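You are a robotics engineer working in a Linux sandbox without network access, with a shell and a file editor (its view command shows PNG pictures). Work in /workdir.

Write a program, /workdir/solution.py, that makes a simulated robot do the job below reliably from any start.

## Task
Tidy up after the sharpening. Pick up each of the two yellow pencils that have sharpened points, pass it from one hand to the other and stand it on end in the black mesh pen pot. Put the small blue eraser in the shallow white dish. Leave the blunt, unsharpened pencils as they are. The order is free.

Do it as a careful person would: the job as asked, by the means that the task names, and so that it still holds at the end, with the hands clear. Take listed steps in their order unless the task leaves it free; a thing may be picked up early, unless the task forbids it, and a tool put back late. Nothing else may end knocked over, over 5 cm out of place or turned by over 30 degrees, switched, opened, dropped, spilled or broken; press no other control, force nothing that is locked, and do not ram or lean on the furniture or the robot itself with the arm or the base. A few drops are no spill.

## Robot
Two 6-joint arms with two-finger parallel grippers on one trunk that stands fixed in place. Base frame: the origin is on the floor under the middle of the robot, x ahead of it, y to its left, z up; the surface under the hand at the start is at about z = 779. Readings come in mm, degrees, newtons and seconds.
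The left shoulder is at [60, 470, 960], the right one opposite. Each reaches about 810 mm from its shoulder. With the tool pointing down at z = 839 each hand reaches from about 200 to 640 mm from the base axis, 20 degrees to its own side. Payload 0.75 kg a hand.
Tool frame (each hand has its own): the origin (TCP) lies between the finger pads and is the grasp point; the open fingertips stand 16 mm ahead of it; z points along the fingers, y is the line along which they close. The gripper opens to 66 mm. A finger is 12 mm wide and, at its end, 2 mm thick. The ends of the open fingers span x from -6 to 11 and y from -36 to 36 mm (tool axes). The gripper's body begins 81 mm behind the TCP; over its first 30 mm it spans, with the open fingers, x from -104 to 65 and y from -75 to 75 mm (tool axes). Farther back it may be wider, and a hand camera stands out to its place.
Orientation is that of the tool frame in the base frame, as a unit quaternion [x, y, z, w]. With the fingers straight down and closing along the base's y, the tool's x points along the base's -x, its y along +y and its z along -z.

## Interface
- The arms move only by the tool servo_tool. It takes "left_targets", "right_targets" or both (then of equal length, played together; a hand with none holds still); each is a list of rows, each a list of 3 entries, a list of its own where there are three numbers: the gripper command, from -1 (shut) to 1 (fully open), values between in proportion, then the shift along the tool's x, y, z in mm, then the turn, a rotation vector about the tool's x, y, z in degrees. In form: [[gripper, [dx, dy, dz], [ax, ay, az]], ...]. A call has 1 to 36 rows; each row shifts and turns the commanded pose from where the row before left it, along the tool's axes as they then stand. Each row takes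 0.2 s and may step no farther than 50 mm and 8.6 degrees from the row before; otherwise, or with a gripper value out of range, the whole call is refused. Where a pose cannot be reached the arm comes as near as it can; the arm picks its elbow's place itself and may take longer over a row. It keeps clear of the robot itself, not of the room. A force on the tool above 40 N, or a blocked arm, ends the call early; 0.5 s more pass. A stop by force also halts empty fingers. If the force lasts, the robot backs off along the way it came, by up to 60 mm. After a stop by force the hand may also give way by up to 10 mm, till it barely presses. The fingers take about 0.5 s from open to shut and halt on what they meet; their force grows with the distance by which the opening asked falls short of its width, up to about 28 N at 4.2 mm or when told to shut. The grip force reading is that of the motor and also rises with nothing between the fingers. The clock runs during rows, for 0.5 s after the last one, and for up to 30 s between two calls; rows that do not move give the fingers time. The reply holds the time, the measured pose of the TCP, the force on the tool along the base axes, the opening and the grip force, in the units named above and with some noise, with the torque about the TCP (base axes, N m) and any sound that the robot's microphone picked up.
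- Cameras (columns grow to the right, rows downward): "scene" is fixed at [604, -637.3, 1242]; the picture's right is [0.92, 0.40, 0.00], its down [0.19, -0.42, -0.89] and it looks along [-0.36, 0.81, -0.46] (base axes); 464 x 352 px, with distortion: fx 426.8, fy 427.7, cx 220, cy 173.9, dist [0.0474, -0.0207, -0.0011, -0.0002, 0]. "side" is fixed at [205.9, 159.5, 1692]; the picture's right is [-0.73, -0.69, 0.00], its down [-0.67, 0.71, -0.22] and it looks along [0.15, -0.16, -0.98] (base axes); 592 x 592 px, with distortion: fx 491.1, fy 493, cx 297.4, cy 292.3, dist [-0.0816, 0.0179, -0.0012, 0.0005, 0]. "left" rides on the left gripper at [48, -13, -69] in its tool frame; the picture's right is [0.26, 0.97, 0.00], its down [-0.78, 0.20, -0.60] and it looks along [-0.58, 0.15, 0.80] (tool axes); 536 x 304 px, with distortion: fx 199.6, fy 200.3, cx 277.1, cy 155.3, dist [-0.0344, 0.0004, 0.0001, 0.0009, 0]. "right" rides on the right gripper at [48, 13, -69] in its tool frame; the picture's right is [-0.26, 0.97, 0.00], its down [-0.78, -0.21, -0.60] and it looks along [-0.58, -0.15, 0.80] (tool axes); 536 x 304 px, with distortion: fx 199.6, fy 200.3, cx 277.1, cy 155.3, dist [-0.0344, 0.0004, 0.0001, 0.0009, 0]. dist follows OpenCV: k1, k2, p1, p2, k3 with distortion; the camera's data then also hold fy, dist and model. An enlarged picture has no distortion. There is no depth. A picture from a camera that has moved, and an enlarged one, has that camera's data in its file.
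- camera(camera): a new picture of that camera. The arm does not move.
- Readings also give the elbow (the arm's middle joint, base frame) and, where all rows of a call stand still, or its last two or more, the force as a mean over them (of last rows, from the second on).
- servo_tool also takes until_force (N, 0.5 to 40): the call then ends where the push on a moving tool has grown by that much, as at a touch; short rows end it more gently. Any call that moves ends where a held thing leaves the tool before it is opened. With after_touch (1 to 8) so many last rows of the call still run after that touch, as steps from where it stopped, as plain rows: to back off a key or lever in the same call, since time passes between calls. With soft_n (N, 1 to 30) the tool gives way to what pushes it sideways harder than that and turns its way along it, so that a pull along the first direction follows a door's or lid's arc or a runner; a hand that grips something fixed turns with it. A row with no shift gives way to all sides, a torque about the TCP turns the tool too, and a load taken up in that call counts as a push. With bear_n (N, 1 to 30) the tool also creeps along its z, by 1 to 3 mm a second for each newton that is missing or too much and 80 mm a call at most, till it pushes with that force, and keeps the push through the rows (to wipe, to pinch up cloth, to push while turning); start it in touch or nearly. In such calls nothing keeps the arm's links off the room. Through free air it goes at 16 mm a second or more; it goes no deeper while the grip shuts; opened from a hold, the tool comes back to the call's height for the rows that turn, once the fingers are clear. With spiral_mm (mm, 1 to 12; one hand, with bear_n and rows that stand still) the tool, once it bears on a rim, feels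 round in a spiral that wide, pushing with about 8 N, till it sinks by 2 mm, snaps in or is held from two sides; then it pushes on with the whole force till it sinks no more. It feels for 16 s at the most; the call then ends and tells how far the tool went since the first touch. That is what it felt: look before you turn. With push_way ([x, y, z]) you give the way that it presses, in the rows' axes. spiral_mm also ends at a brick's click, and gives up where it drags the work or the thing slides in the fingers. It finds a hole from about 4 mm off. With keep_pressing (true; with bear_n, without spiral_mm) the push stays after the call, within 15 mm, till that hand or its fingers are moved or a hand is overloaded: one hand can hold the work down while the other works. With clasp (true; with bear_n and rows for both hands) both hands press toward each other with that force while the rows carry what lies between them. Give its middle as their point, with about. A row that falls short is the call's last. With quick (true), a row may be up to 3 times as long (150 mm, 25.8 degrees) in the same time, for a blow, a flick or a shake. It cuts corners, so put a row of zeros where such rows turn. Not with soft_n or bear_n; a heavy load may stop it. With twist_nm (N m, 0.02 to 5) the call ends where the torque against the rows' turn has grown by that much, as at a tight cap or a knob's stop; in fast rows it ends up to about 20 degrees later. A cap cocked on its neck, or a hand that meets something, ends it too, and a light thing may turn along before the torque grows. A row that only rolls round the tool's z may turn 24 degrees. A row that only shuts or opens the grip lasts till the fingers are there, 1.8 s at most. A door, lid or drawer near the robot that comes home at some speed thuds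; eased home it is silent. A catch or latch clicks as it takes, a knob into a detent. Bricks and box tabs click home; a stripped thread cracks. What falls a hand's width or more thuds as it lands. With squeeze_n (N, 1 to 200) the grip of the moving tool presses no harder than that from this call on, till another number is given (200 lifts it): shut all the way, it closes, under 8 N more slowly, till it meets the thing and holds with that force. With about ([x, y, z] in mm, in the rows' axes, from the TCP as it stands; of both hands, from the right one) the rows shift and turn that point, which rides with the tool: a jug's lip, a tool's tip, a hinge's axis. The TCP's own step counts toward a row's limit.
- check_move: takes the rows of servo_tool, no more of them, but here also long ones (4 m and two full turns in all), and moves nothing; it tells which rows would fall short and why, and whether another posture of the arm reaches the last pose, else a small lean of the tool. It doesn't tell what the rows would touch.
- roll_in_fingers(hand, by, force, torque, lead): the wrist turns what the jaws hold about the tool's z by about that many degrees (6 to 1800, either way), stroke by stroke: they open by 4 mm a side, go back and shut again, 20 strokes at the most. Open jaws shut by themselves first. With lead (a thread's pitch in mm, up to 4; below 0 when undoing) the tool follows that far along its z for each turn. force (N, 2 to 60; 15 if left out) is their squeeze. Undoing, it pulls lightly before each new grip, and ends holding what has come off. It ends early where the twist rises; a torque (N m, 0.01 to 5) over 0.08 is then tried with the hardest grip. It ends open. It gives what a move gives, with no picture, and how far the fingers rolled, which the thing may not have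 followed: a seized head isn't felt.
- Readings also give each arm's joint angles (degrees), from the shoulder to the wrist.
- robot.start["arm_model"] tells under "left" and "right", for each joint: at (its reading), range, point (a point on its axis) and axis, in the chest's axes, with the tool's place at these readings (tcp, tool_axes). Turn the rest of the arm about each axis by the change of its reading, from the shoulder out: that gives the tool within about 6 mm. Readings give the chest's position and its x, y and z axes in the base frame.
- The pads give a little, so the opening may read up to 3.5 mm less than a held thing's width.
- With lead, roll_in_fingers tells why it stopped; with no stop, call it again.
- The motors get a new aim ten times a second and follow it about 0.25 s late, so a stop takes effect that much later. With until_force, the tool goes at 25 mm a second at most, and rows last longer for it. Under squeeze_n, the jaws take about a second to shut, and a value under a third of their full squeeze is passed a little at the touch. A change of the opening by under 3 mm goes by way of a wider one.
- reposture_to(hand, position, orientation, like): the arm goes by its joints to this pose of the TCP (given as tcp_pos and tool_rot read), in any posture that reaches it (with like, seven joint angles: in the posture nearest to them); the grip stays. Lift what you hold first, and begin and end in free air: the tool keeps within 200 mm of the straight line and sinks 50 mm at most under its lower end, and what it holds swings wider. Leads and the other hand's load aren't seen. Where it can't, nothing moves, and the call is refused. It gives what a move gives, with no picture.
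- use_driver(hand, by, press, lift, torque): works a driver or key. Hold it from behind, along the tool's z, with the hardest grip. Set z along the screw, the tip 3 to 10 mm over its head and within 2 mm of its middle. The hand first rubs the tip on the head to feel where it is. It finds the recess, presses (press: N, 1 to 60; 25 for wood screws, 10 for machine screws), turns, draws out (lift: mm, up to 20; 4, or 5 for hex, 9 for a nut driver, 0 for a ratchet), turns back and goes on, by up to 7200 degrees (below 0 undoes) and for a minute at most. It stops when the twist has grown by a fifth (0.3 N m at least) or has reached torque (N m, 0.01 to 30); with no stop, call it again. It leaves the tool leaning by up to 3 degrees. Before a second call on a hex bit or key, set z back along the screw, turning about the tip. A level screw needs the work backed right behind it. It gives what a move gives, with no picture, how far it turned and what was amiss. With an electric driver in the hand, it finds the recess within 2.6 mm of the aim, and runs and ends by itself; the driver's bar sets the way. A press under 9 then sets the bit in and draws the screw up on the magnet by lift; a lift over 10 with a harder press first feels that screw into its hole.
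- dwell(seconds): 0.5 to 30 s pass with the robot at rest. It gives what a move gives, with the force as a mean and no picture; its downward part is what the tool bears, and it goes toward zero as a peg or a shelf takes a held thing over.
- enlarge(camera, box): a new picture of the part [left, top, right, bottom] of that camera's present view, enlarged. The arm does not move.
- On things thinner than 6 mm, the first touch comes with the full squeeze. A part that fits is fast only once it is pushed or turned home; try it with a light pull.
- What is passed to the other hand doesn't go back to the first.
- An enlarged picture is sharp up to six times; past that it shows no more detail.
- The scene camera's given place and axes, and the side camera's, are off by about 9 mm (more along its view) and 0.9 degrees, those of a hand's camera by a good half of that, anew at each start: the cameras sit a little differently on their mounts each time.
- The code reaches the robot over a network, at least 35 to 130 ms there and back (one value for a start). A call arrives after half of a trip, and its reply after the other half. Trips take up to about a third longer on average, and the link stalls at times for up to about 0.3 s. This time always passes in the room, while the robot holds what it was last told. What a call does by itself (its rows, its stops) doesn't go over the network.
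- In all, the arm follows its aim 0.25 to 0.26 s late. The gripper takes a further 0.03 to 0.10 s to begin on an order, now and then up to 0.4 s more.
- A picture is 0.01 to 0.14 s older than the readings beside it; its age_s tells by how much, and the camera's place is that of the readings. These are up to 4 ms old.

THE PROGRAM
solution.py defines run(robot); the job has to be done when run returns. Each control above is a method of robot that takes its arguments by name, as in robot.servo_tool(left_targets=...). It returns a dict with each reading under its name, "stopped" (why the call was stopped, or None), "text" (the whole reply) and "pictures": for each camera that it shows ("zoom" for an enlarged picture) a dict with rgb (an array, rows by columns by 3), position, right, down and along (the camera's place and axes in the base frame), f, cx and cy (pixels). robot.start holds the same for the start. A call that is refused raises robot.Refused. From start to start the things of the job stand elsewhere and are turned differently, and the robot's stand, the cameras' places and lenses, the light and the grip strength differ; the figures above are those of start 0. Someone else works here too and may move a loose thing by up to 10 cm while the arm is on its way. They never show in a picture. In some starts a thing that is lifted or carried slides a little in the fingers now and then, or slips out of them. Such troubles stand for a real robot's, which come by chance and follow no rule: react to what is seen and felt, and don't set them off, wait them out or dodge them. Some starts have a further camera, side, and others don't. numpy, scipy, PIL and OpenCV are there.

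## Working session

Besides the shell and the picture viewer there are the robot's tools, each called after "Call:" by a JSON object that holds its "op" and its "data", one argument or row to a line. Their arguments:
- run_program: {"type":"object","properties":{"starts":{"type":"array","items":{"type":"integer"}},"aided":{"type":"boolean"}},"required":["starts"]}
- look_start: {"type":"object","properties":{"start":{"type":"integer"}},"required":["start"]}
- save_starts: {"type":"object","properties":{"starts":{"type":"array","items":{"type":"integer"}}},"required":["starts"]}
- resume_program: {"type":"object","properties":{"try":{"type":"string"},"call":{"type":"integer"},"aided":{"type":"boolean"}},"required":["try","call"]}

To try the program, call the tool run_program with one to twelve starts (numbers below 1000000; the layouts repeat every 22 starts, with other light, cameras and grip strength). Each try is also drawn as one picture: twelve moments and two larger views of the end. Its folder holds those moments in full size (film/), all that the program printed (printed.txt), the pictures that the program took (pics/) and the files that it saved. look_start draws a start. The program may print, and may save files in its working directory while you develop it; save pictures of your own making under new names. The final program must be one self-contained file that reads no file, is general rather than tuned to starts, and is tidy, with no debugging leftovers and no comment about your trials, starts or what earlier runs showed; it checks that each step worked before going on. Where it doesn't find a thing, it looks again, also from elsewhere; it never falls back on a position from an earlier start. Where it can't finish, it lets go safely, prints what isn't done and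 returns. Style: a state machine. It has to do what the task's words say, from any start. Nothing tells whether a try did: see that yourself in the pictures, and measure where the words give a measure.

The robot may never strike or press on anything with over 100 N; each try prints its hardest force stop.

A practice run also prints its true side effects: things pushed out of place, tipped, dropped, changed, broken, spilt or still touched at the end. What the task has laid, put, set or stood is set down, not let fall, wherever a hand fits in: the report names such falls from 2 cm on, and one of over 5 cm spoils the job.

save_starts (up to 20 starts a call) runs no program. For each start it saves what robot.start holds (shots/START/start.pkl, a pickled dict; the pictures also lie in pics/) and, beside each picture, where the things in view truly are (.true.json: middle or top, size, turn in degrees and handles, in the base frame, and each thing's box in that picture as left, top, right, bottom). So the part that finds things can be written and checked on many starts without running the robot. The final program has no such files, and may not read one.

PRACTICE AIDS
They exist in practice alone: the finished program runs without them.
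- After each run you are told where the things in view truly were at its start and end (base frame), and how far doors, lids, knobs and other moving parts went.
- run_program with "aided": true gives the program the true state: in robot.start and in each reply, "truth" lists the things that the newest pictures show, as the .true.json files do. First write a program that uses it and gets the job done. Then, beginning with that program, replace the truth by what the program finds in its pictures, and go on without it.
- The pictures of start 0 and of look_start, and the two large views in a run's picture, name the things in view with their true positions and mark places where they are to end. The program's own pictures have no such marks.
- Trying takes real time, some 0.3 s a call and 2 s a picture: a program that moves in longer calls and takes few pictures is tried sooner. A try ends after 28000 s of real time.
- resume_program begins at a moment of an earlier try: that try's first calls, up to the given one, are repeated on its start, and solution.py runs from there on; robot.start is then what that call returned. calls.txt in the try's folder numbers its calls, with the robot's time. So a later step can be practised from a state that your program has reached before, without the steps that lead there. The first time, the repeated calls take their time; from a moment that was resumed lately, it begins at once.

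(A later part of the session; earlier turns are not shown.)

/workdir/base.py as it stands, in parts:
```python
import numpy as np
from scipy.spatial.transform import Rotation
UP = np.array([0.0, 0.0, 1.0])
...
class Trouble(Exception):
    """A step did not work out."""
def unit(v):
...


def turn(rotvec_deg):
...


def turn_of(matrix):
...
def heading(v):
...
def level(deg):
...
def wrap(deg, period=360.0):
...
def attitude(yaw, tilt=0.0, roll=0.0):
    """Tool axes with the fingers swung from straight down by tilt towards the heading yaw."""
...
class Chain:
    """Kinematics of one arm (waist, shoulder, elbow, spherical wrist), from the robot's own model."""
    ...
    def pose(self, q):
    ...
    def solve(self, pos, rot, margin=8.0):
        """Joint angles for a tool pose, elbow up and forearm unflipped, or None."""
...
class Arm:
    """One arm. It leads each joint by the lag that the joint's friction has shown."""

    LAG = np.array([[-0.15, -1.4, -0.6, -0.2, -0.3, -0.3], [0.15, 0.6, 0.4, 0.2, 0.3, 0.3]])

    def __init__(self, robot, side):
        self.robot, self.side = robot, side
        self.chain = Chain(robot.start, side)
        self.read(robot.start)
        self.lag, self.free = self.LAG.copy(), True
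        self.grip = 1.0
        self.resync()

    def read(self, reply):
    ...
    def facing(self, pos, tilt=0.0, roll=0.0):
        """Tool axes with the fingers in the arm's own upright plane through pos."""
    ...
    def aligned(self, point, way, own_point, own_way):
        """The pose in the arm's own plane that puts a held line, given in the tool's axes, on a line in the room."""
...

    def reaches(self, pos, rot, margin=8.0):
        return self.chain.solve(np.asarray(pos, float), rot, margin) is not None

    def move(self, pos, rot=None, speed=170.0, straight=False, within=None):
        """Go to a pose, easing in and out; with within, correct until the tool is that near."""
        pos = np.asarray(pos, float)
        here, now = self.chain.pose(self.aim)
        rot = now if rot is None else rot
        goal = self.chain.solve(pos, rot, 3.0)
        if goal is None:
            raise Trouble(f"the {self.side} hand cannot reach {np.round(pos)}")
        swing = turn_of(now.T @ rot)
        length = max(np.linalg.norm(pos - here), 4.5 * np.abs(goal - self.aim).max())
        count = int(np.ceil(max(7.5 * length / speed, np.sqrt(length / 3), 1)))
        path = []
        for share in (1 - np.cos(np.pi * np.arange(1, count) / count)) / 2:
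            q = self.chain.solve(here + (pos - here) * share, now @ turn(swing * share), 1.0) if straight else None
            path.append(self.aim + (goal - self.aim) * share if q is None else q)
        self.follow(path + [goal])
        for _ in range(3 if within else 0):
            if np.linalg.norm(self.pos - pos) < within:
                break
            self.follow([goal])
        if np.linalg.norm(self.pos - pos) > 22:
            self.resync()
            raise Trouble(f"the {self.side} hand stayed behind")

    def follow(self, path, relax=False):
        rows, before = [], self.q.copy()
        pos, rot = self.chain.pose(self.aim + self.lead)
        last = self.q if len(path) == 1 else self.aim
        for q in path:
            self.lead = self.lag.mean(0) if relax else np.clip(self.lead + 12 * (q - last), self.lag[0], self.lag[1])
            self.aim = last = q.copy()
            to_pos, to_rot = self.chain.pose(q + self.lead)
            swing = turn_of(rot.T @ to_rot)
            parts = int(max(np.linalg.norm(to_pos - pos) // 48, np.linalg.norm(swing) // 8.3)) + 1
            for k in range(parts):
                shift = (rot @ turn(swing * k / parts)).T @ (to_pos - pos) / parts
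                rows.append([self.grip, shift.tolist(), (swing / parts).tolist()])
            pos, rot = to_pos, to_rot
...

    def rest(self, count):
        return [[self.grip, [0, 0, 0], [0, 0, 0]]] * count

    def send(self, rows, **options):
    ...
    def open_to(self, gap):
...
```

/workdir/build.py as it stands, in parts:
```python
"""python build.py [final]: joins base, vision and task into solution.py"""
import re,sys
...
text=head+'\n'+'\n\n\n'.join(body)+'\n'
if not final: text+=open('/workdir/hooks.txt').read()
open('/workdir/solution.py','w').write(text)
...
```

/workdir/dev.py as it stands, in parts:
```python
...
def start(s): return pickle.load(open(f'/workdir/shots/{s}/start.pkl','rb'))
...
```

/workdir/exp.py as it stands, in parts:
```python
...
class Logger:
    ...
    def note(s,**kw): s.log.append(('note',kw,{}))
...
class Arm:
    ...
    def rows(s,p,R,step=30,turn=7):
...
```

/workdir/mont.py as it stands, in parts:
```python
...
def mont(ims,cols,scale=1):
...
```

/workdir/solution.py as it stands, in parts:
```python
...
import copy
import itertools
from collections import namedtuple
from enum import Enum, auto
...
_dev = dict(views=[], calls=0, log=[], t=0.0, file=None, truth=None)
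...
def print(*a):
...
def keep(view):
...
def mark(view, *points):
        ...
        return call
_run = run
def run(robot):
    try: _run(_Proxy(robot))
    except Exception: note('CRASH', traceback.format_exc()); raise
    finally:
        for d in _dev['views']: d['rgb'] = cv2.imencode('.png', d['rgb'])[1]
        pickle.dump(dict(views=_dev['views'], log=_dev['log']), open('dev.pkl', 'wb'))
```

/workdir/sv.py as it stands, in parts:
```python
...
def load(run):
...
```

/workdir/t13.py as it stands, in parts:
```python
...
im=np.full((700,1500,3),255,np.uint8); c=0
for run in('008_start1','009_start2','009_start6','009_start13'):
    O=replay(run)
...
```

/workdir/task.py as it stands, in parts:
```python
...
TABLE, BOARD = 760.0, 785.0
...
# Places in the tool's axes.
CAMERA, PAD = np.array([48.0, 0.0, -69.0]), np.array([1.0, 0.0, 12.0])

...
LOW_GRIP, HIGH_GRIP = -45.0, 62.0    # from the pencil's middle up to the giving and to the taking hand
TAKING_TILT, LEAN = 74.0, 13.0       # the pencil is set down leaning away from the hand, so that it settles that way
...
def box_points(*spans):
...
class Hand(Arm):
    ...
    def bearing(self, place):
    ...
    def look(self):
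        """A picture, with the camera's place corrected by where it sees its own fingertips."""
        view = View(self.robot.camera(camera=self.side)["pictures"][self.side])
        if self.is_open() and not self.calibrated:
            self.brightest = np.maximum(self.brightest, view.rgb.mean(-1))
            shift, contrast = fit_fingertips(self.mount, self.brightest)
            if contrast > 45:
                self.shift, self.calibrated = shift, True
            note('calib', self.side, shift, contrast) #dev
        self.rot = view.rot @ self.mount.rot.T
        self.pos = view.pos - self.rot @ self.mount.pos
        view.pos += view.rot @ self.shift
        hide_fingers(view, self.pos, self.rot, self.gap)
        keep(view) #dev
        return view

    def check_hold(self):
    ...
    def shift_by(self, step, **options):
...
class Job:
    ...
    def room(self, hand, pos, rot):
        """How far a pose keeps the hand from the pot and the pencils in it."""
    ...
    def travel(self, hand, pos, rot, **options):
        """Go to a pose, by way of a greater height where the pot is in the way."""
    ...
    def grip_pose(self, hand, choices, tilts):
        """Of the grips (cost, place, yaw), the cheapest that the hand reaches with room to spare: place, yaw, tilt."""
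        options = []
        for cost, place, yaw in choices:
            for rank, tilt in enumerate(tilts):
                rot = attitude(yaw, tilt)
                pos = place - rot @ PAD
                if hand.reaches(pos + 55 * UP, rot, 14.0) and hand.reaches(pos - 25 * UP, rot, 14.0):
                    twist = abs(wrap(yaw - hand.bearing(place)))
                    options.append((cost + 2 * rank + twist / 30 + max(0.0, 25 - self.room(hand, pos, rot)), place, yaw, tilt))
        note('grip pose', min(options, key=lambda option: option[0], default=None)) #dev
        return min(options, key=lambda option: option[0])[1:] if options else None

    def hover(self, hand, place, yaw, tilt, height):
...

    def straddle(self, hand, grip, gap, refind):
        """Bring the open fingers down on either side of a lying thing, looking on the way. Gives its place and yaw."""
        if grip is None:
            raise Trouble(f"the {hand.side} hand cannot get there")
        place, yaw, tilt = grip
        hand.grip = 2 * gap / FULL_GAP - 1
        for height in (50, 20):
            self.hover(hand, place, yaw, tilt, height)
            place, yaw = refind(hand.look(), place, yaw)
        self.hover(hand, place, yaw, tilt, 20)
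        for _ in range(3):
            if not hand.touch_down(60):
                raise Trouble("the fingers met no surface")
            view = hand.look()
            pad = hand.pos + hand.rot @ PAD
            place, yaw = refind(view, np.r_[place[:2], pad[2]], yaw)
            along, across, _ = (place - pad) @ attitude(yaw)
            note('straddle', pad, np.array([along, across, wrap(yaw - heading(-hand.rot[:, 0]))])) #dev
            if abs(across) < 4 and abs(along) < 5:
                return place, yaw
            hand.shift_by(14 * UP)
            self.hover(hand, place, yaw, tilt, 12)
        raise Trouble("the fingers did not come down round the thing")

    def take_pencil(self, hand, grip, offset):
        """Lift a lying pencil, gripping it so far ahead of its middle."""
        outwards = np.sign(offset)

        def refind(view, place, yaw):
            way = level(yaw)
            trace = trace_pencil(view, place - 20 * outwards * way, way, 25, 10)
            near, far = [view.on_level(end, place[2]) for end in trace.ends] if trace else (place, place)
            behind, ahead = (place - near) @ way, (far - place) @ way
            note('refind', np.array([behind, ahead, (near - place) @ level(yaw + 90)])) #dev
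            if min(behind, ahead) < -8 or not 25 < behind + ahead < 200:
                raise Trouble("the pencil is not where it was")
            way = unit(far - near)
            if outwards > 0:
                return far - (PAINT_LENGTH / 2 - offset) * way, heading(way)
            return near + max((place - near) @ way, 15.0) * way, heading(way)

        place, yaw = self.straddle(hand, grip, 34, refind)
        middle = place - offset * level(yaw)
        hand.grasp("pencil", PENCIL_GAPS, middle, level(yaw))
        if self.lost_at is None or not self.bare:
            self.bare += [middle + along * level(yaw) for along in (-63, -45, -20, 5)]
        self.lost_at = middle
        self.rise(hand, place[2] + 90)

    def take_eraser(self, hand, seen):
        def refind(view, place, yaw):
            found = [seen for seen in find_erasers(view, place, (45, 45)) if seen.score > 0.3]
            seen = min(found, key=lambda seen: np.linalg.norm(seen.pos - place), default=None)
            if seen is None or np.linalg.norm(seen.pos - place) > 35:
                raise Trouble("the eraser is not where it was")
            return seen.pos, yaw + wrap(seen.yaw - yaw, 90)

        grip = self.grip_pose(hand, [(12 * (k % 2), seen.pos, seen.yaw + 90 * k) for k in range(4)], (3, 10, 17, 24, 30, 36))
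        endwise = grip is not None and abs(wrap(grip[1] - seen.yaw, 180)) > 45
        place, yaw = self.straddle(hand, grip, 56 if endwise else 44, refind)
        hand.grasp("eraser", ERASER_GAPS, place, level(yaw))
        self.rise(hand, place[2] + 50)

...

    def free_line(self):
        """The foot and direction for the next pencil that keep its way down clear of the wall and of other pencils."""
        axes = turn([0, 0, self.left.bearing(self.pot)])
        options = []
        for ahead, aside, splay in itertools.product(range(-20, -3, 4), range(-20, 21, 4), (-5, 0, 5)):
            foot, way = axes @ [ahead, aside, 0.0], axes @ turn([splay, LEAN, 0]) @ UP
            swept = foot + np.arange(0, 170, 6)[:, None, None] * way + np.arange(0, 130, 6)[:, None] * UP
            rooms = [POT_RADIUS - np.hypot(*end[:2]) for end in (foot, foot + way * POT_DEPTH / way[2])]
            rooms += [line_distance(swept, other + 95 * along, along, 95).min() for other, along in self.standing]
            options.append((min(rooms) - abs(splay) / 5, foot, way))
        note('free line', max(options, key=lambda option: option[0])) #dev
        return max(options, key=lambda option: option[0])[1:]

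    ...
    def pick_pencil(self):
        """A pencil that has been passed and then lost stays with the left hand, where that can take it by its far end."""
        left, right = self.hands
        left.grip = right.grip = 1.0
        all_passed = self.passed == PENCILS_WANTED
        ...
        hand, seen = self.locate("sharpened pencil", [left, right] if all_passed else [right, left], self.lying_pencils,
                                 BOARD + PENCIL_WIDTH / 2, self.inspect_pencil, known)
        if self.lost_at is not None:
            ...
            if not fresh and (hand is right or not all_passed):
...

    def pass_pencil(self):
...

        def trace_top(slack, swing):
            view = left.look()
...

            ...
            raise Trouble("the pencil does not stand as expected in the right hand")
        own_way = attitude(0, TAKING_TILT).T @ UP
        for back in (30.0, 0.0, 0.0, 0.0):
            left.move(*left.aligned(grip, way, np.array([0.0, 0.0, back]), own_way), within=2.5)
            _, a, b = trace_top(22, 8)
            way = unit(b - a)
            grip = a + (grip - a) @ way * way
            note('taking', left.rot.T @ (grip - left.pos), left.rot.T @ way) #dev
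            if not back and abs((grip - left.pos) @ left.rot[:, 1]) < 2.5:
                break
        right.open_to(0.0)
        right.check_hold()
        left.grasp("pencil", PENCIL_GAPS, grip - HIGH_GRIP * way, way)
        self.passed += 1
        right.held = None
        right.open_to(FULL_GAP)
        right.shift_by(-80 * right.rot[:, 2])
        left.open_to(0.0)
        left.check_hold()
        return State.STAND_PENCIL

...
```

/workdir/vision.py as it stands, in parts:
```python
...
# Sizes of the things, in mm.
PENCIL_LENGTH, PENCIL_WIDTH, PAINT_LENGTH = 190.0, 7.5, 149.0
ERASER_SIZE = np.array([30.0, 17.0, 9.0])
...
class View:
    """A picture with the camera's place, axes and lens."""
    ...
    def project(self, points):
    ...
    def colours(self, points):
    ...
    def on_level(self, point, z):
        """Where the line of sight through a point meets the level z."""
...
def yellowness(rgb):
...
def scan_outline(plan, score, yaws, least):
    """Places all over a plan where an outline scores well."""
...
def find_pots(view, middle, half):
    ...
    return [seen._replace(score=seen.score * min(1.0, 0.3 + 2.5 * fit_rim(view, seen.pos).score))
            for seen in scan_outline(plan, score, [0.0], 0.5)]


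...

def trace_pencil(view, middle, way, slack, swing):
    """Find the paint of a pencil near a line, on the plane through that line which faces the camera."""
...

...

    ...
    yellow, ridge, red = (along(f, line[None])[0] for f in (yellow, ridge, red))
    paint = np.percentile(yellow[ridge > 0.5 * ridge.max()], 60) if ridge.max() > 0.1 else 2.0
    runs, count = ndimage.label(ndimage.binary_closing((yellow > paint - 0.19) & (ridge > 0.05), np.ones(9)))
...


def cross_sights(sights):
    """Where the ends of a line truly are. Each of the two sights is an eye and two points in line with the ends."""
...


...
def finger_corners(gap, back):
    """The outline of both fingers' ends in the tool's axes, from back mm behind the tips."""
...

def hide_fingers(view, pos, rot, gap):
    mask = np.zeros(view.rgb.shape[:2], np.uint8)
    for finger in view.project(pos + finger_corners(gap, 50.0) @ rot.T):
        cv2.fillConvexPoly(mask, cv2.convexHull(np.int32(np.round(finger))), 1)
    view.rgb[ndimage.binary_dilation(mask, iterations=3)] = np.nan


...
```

View /workdir/v/a.png

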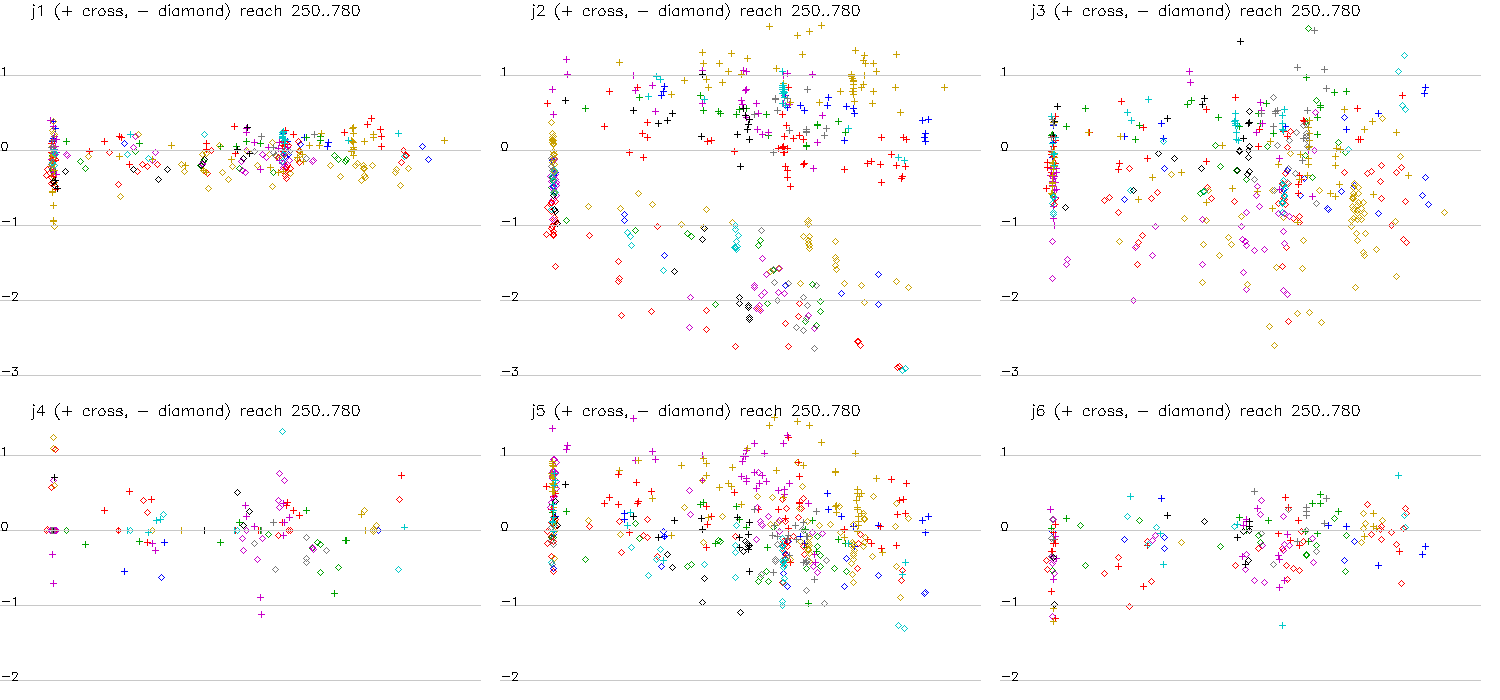

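```bash
cd /workdir && cut -c1-170 runs/009_start6/notes.txt | sed -n '1,8p;/== PLACE_ERASER/,+9p'; python sv2.py 5 0.9 009_start6:[1,2,3,43,44,45,46,47,49,50]; python - <<'E'
import sys; sys.path.insert(0,'/workdir')
from base import *; import pickle
c=Chain(pickle.load(open('/workdir/shots/0/start.pkl','rb')),'left'); print(c.upper,c.fore,c.hand,c.zero,c.sign)
for q3 in(33,40,45,50,60): b=np.radians(q3+c.zero[2]); print(q3, c.upper+c.fore-np.sqrt(c.upper**2+c.fore**2+2*c.upper*c.fore*np.cos(b)))
E
```

```text
[c0 v-1 0s] == SURVEY
[c2 v1 0s] leads [(1.39, [324.0, 88.0]), (0.7, [516.0, 208.0]), (0.63, [432.0, 208.0]), (0.61, [690.0, -254.0])]
[c4 v1 7s] calib left [-3.74  6.01  9.9 ] 4.86
[c4 v2 7s] inspect dish left [324.  88. 780.] Sighting(score=0.8980779647827148, pos=([319.78,  78.78, 785.53]), yaw=(86.25)) True
[c6 v2 10s] calib left [-3.74  6.01  9.6 ] 89.49
[c8 v4 12s] inspect dish left [319.78  78.78 785.53] Sighting(score=0.8902358412742615, pos=([324.62,  69.  , 782.77]), yaw=(87.5)) True
[c10 v6 12s] leads [(0.93, [477.0, 25.0]), (0.57, [471.0, 25.0]), (0.35, [345.0, 217.0]), (0.34, [525.0, -215.0])]
[c12 v7 15s] inspect pot left [477.  25. 764.] Sighting(score=np.float32(0.87482244), pos=([500., -12., 764.]), yaw=0.0) True
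[c208 v46 323s] == PLACE_ERASER
[c210 v47 326s] inspect dish left [324.62  69.   782.77] Sighting(score=0.3998985290527344, pos=([338.1 ,  79.78, 773.28]), yaw=(-5.0)) False
[c212 v49 326s] leads [(1.38, [324.0, 88.0]), (0.7, [516.0, 208.0]), (0.66, [498.0, -122.0]), (0.6, [702.0, -266.0])]
[c214 v50 331s] inspect dish left [516. 208. 780.] Sighting(score=0.4370439350605011, pos=([585.28, 208.42, 743.4 ]), yaw=(149.375)) False
[c216 v51 334s] inspect dish left [585.28 208.42 743.4 ] Sighting(score=0.43299028277397156, pos=([655.09, 210.79, 742.17]), yaw=(-26.875)) False
[c218 v52 336s] inspect dish left [655.09 210.79 742.17] Sighting(score=0.3279612064361572, pos=([700.06, 210.02, 797.36]), yaw=(11.875)) False
[c220 v53 341s] inspect dish left [ 498. -122.  780.] Sighting(score=0.3925371468067169, pos=([ 576.62, -163.55,  759.3 ]), yaw=(126.5625)) False
[c222 v54 343s] inspect dish left [ 576.62 -163.55  759.3 ] Sighting(score=0.32877007126808167, pos=([ 647.17, -194.62,  772.99]), yaw=(134.6875)) False
[c222 v54 343s] inspect dish left [ 647.17 -194.62  772.99] None False
[c225 v56 348s] leads [(1.37, [324.0, 88.0]), (0.7, [516.0, 208.0]), (0.67, [498.0, -122.0]), (0.61, [432.0, 208.0])]
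305.8649048191048 300.01168310584177 199.71154197992658 [-1.24121673e-03 -7.87673454e+01 -1.12228855e+01  0.00000000e+00
  0.00000000e+00  0.00000000e+00] [-1.  1.  1. -1.  1. -1.]
33 10.906897163509825
40 19.00284444817271
45 26.12798063744208
50 34.35657831288586
60 54.05941035412059
```

View /workdir/v/a.png

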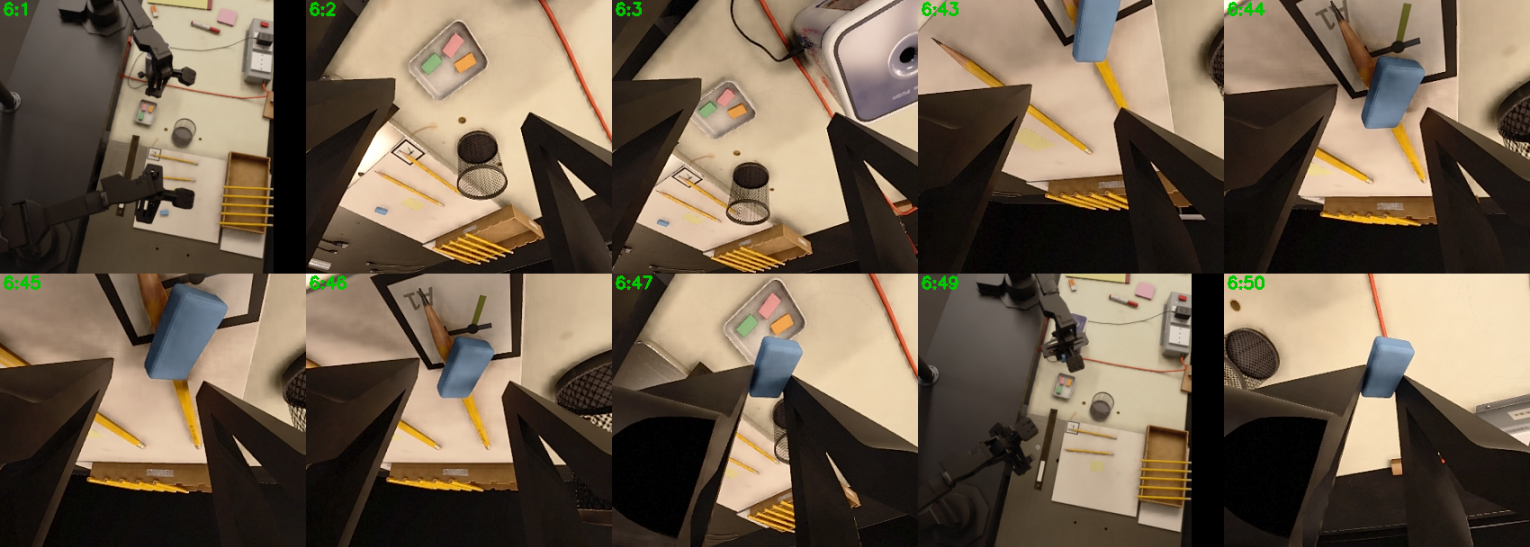

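```bash
cd /workdir && cat > t11.py <<'E'
from sv import *
import vision,time; from vision import *
np.set_printoptions(precision=2,suppress=True)
vision.note=print
ims=[];ims2=[]
V,log=load('009_start1')
for k in(23,24,45,49,50,51):
    a=V[k]; im=bgr(a.raw); y=np.nan_to_num(yellowness(a.rgb)); y=cv2.GaussianBlur(y,(0,0),.8); r=np.clip(y-ndimage.grey_opening(y,13),0,.4)/.4
    ims+= [im[20:180,230:345]];ims2+=[np.uint8(r*255)[20:180,230:345]]
cv2.imwrite('v/a.png',mont(ims+ims2,6,2.2))
E
python t11.py
```

```text
(no output)
```

View /workdir/v/a.png

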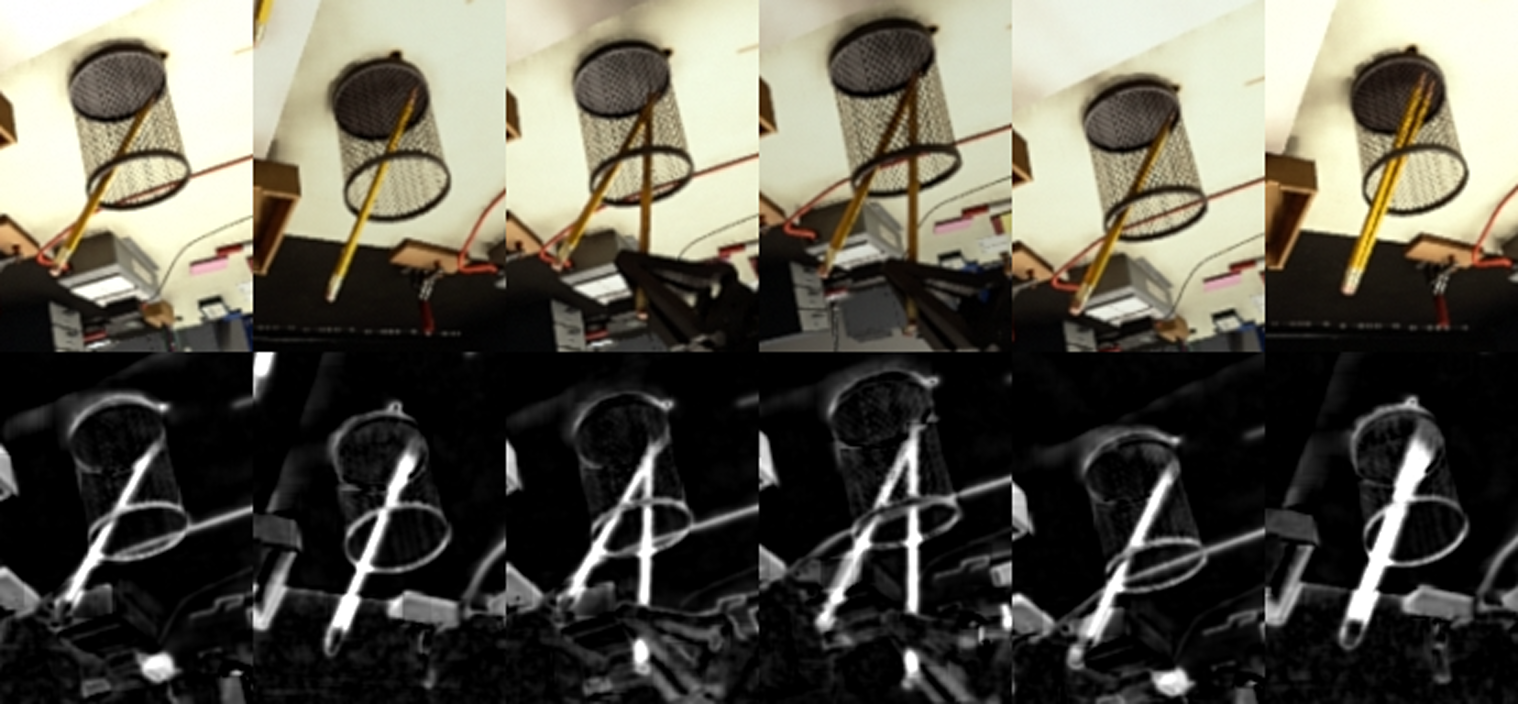

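```bash
cd /workdir && python - <<'E'
from sv import *
import vision; from vision import *
np.set_printoptions(precision=2,suppress=True,linewidth=250)
src=open('vision.py').read().replace("    paint = np.percentile","    print('y',yellow[105:200:4]);print('r',ridge[105:200:4])\n    paint = np.percentile")
ns={}; exec(src,ns)
V,log=load('009_start13'); v=V[16]
print(ns['trace_pencil'](v,np.array([496,-102,791.9]),level(5.7),25,10))
print(v.colours(np.array([476,-102,791.9])+np.arange(-14,15,2)[:,None]*level(95)).round().T)
E
grep refind runs/009_start*/notes.txt | cut -d: -f2 | awk '{$1="";$3="";print}' | tr '\n' ';' | cut -c1-1800
```

```text
y [0.44 0.44 0.69 0.74 0.74 0.72 0.68 0.64 0.66 0.65 0.62 0.6  0.63 0.75 0.78 0.79 0.81 0.81 0.82 0.83 0.83 0.83 0.84 0.84]
r [0.08 0.05 0.26 0.29 0.28 0.25 0.19 0.12 0.15 0.13 0.12 0.09 0.21 0.36 0.42 0.44 0.47 0.47 0.49 0.49 0.49 0.49 0.5  0.49]
Trace(strength=0.49197596311569214, ends=array([[ 479.77, -100.48,  790.98],
       [ 599.35,  -90.34,  791.51]]), beyond=[np.float64(0.2281457632780075), np.float64(0.06834541261196136)])
[[ nan 134. 123. 115. 105.  93.  53.  59.  68.  64.  94.  99. 102.  94.  85.]
 [ nan 108.  99.  92.  82.  69.  25.  27.  35.  38.  73.  77.  81.  75.  66.]
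 [ nan  84.  76.  69.  60.  46.   2.   2.   3.  14.  53.  57.  60.  53.  47.]]
 v9  refind [ 28.99 121.06 -1.06]; v10  refind [ 28.99 123.07 -0.46]; v11  refind [ 32.05 101.83 1.43]; v13  refind [ 28.99 122.09 -0.93]; v14  refind [ 29. 123.14 -0.21]; v15  refind [ 29.06 120.9 1.54]; v29  refind [ 29.98 121.1 -0.93]; v30  refind [ 28.99 123.04 -0.23]; v31  refind [36.16 80.21 2.94]; v36  refind [ 29.98 120.1 -0.93]; v37  refind [ 29.99 122.04 -0.23]; v38  refind [ 31.04 115.16 0.63]; v10  refind [ 35.97 123.25 -0.94]; v11  refind [ 35.99 126.26 -0.09]; v12  refind [ 39.16 108.02 1.6 ]; v14  refind [ 35.98 123.21 -0.94]; v15  refind [ 36.99 125.1 -0.24]; v16  refind [ -2.82 122.24 0.9 ]; v17  refind [ 48. 103.15 -0.24]; v11  refind [ 35.14 117.34 6.65]; v12  refind [ 35.18 119.74 3.89]; v13  refind [38.16 95.83 2.97]; v15  refind [ 32.2 117.01 8.54]; v16  refind [ 32.16 118.91 3.5 ]; v17  refind [ 32.2 116.59 2.82]; v41  refind [ 36.13 116.42 6.17]; v42  refind [ 36.15 118.92 3.88]; v43  refind [ 36.13 117.05 2.27]; v12  refind [ 28.14 118.28 5.1 ]; v13  refind [ 26.06 119.51 1.16]; v14  refind [ 26.24 117.1 2.82];
```

```bash
cd /workdir && python - <<'E'
s=open('base.py').read()
a=s.index('    def reaches(self'); b=s.index('    def rest(self')
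s=s[:a]+'''    def reaches(self, pos, rot, margin=8.0):
        return self.chain.solve(np.asarray(pos, float), rot, margin) is not None

    def joints_for(self, pos, rot):
        q = self.chain.solve(pos, rot, 3.0)
        if q is None:
            raise Trouble(f"the {self.side} hand cannot reach {np.round(pos)}")
        return q

    def move(self, pos, rot=None, speed=170.0, straight=False, within=None):
        """Go to a pose, easing in and out; with within, correct until the tool is that near."""
        here, now = self.chain.pose(self.aim)
        rot = now if rot is None else rot
        goal, swing = self.joints_for(pos, rot), turn_of(now.T @ rot)
        length = max(np.linalg.norm(pos - here), 4.5 * np.abs(goal - self.aim).max())
        count = int(np.ceil(max(7.5 * length / speed, np.sqrt(length / 3), 1)))
        path = []
        for share in (1 - np.cos(np.pi * np.arange(1, count) / count)) / 2:
            q = self.chain.solve(here + (pos - here) * share, now @ turn(swing * share), 1.0) if straight else None
            path.append(self.aim + (goal - self.aim) * share if q is None else q)
        for attempt in range(4):
            before = self.q
            self.follow([goal] if attempt else path + [goal], self.q if attempt else self.aim)
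            self.learn_lag(before)
            if np.linalg.norm(self.pos - pos) < (within or 25.0):
                break
        if np.linalg.norm(self.pos - pos) > 25:
            raise Trouble(f"the {self.side} hand stayed behind")

    def load(self, q):
        """Factors on the lags: the shoulder's, when it lifts, grows with the reach."""
        factors = np.ones((2, 6))
        factors[0, 1] = np.clip((np.linalg.norm((self.chain.pose(q)[0] - self.chain.shoulder)[:2]) - 150) / 450, 0.3, 1.3)
        return factors

    def follow(self, path, last, slack=False):
        """Run through joint angles. Each joint is led the way it goes from last on, or with slack neither way."""
        rows, (pos, rot) = [], self.chain.pose(self.aim + self.lead)
        for q in path:
            lags = self.lag * self.load(q)
            self.lead = lags.mean(0) if slack else np.clip(self.lead + 12 * (q - last), *lags)
            self.aim = last = q
            to_pos, to_rot = self.chain.pose(q + self.lead)
            swing = turn_of(rot.T @ to_rot)
            parts = int(max(np.linalg.norm(to_pos - pos) // 48, np.linalg.norm(swing) // 8.3)) + 1
            for k in range(parts):
                shift = (rot @ turn(swing * k / parts)).T @ (to_pos - pos) / parts
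                rows.append([self.grip, shift.tolist(), (swing / parts).tolist()])
            pos, rot = to_pos, to_rot
        self.send(rows + self.rest(2))

    def learn_lag(self, before):
        load = self.load(self.aim)
        shown = (self.aim + self.lead - self.q) / load
        for j, (k, way) in itertools.product((0, 1, 2, 4), enumerate((-1, 1))):
            slid = way * (self.q[j] - before[j]) > 0.3 and way * (shown[k, j] - self.lag[1 - k, j]) > 0
            if np.isclose(self.lead[j], self.lag[k, j] * load[k, j]) and (slid or way * (shown[k, j] - self.lag[k, j]) > 0):
                self.lag[k, j] += 0.7 * (np.clip(shown[k, j], *sorted([0.0, 2.5 * self.LAG[k, j]])) - self.lag[k, j])

    def touch_down(self, depth, step=3.0):
        """Sink in short steps until the hand no longer follows, then take the weight off. Tells whether it touched."""
        pos, rot = self.chain.pose(self.aim)
        heights = []
        for sunk in np.arange(step, depth + step, step):
            self.follow([self.joints_for(pos - sunk * UP, rot)], self.aim)
            heights.append(self.pos[2])
            if len(heights) > 3 and heights[-3] - heights[-1] < 0.4 * step:
                note('touch', np.diff(heights), self.force[2]) #dev
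                self.follow([self.q], self.q, slack=True)
                return True
        note('no touch', np.diff(heights), self.force[2]) #dev
        return False

'''+s[b:]
s=s.replace("[[-0.15, -1.4, -0.6,","[[-0.15, -1.9, -0.6,").replace("self.lag, self.free = self.LAG.copy(), True","self.lag = self.LAG.copy()").replace("import numpy as np","import itertools\nimport numpy as np",1)
open('base.py','w').write(s)

s=open('vision.py').read()
s=s.replace('''def cross_sights(sights):''','''def range_pencil(view, top, way):
    """Where the top of a pencil's paint truly is, from the width that the paint shows just under it."""
    across = unit(np.cross(way, top - view.pos))
    t = np.arange(-14.0, 14.0, 0.05)
    profile = np.nanmedian(view.colours(top - np.arange(4.0, 24.0)[:, None, None] * way + t[:, None] * across), 0)
    slope = np.linalg.norm(ndimage.gaussian_filter1d(np.nan_to_num(np.sqrt(profile)), 3, 0, order=1), axis=1)
    steps = t[(slope == ndimage.maximum_filter1d(slope, 15)) & (slope > 0.22 * slope.max())]
    painted = t[np.nan_to_num(yellowness(profile)) > 0.55]
    edges = steps[(steps > painted.min() - 2.5) & (steps < painted.max() + 2.5)] if len(painted) else []
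    if len(edges) < 2 or not 3.5 < edges[-1] - edges[0] < 18:
        return None
    return view.pos + (top + (edges[0] + edges[-1]) / 2 * across - view.pos) * PENCIL_BREADTH / (edges[-1] - edges[0])


def cross_sights(sights):''')
s=s.replace("PENCIL_LENGTH, PENCIL_WIDTH, PAINT_LENGTH = 190.0, 7.5, 149.0","PENCIL_LENGTH, PENCIL_BREADTH, PAINT_LENGTH = 190.0, 7.8, 149.0")
s=s.replace("for seen in scan_outline(plan, score, [0.0], 0.5)]","for seen in scan_outline(plan, score, [0.0], 0.3)]")
s=s.replace('''def hide_fingers(view, pos, rot, gap):
    mask = np.zeros(view.rgb.shape[:2], np.uint8)
    for finger in view.project(pos + finger_corners(gap, 50.0) @ rot.T):
        cv2.fillConvexPoly(mask, cv2.convexHull(np.int32(np.round(finger))), 1)
''','''def hide(view, bodies):
    """Blank out what convex bodies cover, each given by its corners."""
    mask = np.zeros(view.rgb.shape[:2], np.uint8)
    for corners in bodies:
        cv2.fillConvexPoly(mask, cv2.convexHull(np.int32(np.round(view.project(corners)))), 1)
''')
open('vision.py','w').write(s)

s=open('task.py').read()
s=s.replace("BOARD + PENCIL_WIDTH / 2","BOARD + PENCIL_BREADTH / 2")
s=s.replace('''        hide_fingers(view, self.pos, self.rot, self.gap)
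        keep(view) #dev
        return view
''','''        bodies = list(finger_corners(self.gap, 50.0))
        if self.held and self.held.name == "eraser":
            bodies.append(self.held.middle + box_points((-18, 18), (-self.gap / 2 - 1, self.gap / 2 + 1), (-5, 5)))
        hide(view, [self.pos + body @ self.rot.T for body in bodies])
        keep(view) #dev
        return view

    def enlarge(self, view, points):
        """An enlarged picture of the part of the last view that holds the points."""
        pixels = view.project(points)
        middle = np.clip((pixels.min(0) + pixels.max(0)) / 2, 30, view.size - 30)
        half = np.maximum((pixels.max(0) - pixels.min(0)) / 2, 28)
        box = np.r_[np.maximum(middle - half, 0), np.minimum(middle + half, view.size)]
        closer = View(self.robot.enlarge(camera=self.side, box=box.astype(int).tolist())["pictures"]["zoom"])
        closer.pos += closer.rot @ self.shift
        keep(closer) #dev
        return closer
''')
# grip pose with reach margin
s=s.replace('''                    twist = abs(wrap(yaw - hand.bearing(place)))
                    options.append((cost + 2 * rank + twist / 30 + max(0.0, 25 - self.room(hand, pos, rot)), place, yaw, tilt))''','''                    twist, stretch = abs(wrap(yaw - hand.bearing(place))), sum(not hand.reaches(pos, rot, m) for m in (20, 26, 32, 38))
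                    options.append((cost + 2 * rank + twist / 30 + 1.5 * stretch + max(0.0, 25 - self.room(hand, pos, rot)), place, yaw, tilt))''')
s=s.replace("def straddle(self, hand, grip, gap, refind):","def straddle(self, hand, grip, gap, slack, refind):").replace("abs(along) < 5:","abs(along) < slack:").replace("56 if endwise else 44, refind)","56 if endwise else 44, 5, refind)")
s=s.replace('''        self.hover(hand, place, yaw, tilt, 20)
        for _ in range(3):''','''        self.hover(hand, place, yaw, tilt, 18)
        for _ in range(3):''').replace("for height in (50, 20):\n            self.hover","for height in (55, 26):\n            self.hover").replace('''            hand.shift_by(14 * UP)
            self.hover(hand, place, yaw, tilt, 12)''','''            hand.shift_by(20 * UP)
            self.hover(hand, place, yaw, tilt, 13)''')
a=s.index("        outwards = np.sign(offset)"); b=s.index('        middle = place - offset * level(yaw)')
s=s[:a]+'''        expected = np.array([-0.5, 0.5]) * PAINT_LENGTH - offset

        def refind(view, place, yaw):
            trace = trace_pencil(view, place - 0.4 * offset * level(yaw), level(yaw), 25, 10)
            if trace is None:
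                raise Trouble("the pencil is not where it was")
            near, far = (view.on_level(end, place[2]) for end in trace.ends)
            way = unit(far - near)
            errors = (np.array([near, far]) - place) @ way - expected
            note('refind', errors, (near - place) @ level(yaw + 90)) #dev
            if np.abs(errors).min() > 22 or np.linalg.norm(far - near) < 40:
                raise Trouble("the pencil has been moved")
            slide = errors[int(offset > 0)] if np.abs(errors).max() < 35 and abs(errors[1] - errors[0]) < 14 else 0.0
            return near + ((place - near) @ way + slide) * way, heading(way)

        place, yaw = self.straddle(hand, grip, 34, 10, refind)
'''+s[b:]
s=s.replace('''        if self.lost_at is None or not self.bare:
            self.bare += [middle + along * level(yaw) for along in (-63, -45, -20, 5)]
''','''        if place[2] > BOARD - 4:
            self.bare += [middle + along * level(yaw) for along in (-63, -45, -20, 5)]
''')
# handover
a=s.index("        def trace_top(slack, swing):"); b=s.index("        right.open_to(0.0)\n        right.check_hold()")
s=s[:a]+'''        own_way = attitude(0, TAKING_TILT).T @ UP
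        left.grip = 1.0
        pos = grip + left.facing(grip, TAKING_TILT) @ [25.0, 0.0, -85.0]
        self.travel(left, pos, left.facing(pos, TAKING_TILT))
        grip, way = self.see_offered_pencil(grip, way, 50, 18)
        if way[2] < 0.85 or np.hypot(*(grip - right.pos)[:2]) > 80 or not 55 < (grip - right.pos)[2] < 175:
            raise Trouble("the pencil does not stand as expected in the right hand")
        for back in (34.0, 0.0, 0.0, 0.0, 0.0):
            left.move(*left.aligned(grip, way, TAKING_PLACE + [0, 0, back], own_way), within=2.5)
            grip, way = self.see_offered_pencil(grip, way, 22, 8)
            error = left.rot.T @ (grip - left.pos) - TAKING_PLACE
            note('taking', error, left.rot.T @ way, grip - right.pos) #dev
            if np.all(np.abs(error) < [8.0, 3.0, 3.5]):
                break
        else:
            raise Trouble("the left fingers did not come round the pencil")
        experiment(self, grip, way, own_way) #dev
'''+s[b:]
s=s.replace('''    def free_line(self):''','''    def see_offered_pencil(self, grip, way, slack, swing):
        """Where the left hand is to take the upright pencil, and the pencil's direction, by the left camera."""
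        view, stub = self.left.look(), PAINT_LENGTH / 2 - HIGH_GRIP
        trace = trace_pencil(view, grip - 25 * way, way, slack, swing)
        if trace is None or np.linalg.norm(trace.ends[1] - trace.ends[0]) < 20:
            raise Trouble("the left hand does not see the pencil")
        mark(view, trace.ends) #dev
        top, way = trace.ends[1], unit(trace.ends[1] - trace.ends[0])
        top = range_pencil(self.left.enlarge(view, top - 14 * way + box_points((-12, 12), (-12, 12), (-13, 13))), top, way)
        _dev['views'][-1]['trace'] = (trace.ends[1], way, top, self.left.pos, self.left.rot) #dev
        if top is None:
            raise Trouble("the pencil's width is not clear")
        return top - stub * way, way

    def free_line(self):''')
s=s.replace("CAMERA, PAD = np.array([48.0, 0.0, -69.0]), np.array([1.0, 0.0, 12.0])","CAMERA, PAD, TAKING_PLACE = np.array([48.0, 0.0, -69.0]), np.array([1.0, 0.0, 12.0]), np.array([0.0, 0.0, 6.0])")
open('task.py','w').write(s)
b=open('build.py').read()
b=b.replace("if not final: text+=open('/workdir/hooks.txt').read()","if not final: text+=open('/workdir/hooks.txt').read()+(open(sys.argv[1]).read() if len(sys.argv)>1 else '')")
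open('build.py','w').write(b)
k=open('hooks.txt').read().replace("_run = run","def experiment(*a): pass\n_run = run").replace("log=_dev['log']), open","log=_dev['log'], start={k: v for k, v in robot.start.items() if k != 'pictures'}), open")
open('hooks.txt','w').write(k)
E
cat > x_depth.txt <<'E'
class Done(BaseException): pass
def experiment(self, grip, way, own_way):
    left = self.left
    left.move(*left.aligned(grip, way, np.array([0, 0, 34.]), own_way))
    for z in np.arange(24, -16, -3.5):
        left.move(*left.aligned(grip, way, np.array([0, 0, z]), own_way), within=2.0)
        try: g, w = self.see_offered_pencil(grip, way, 22, 8)
        except Trouble: g = grip * np.nan
        m, k = left.rot.T @ (g - left.pos), left.rot.T @ (grip - left.pos)
        if np.isfinite(m[1]): grip = grip + left.rot[:, 1] * (m[1] - k[1])
        left.open_to(0.0); gap = left.gap; left.open_to(40)
        note('SCAN', z, 'kin', k, 'seen', m, 'gap', gap, self.right.gap)
    raise Done()
_run2 = run
def run(robot):
    try: _run2(robot)
    except Done: pass
E
python build.py x_depth.txt
```

```text
1389 lines
```

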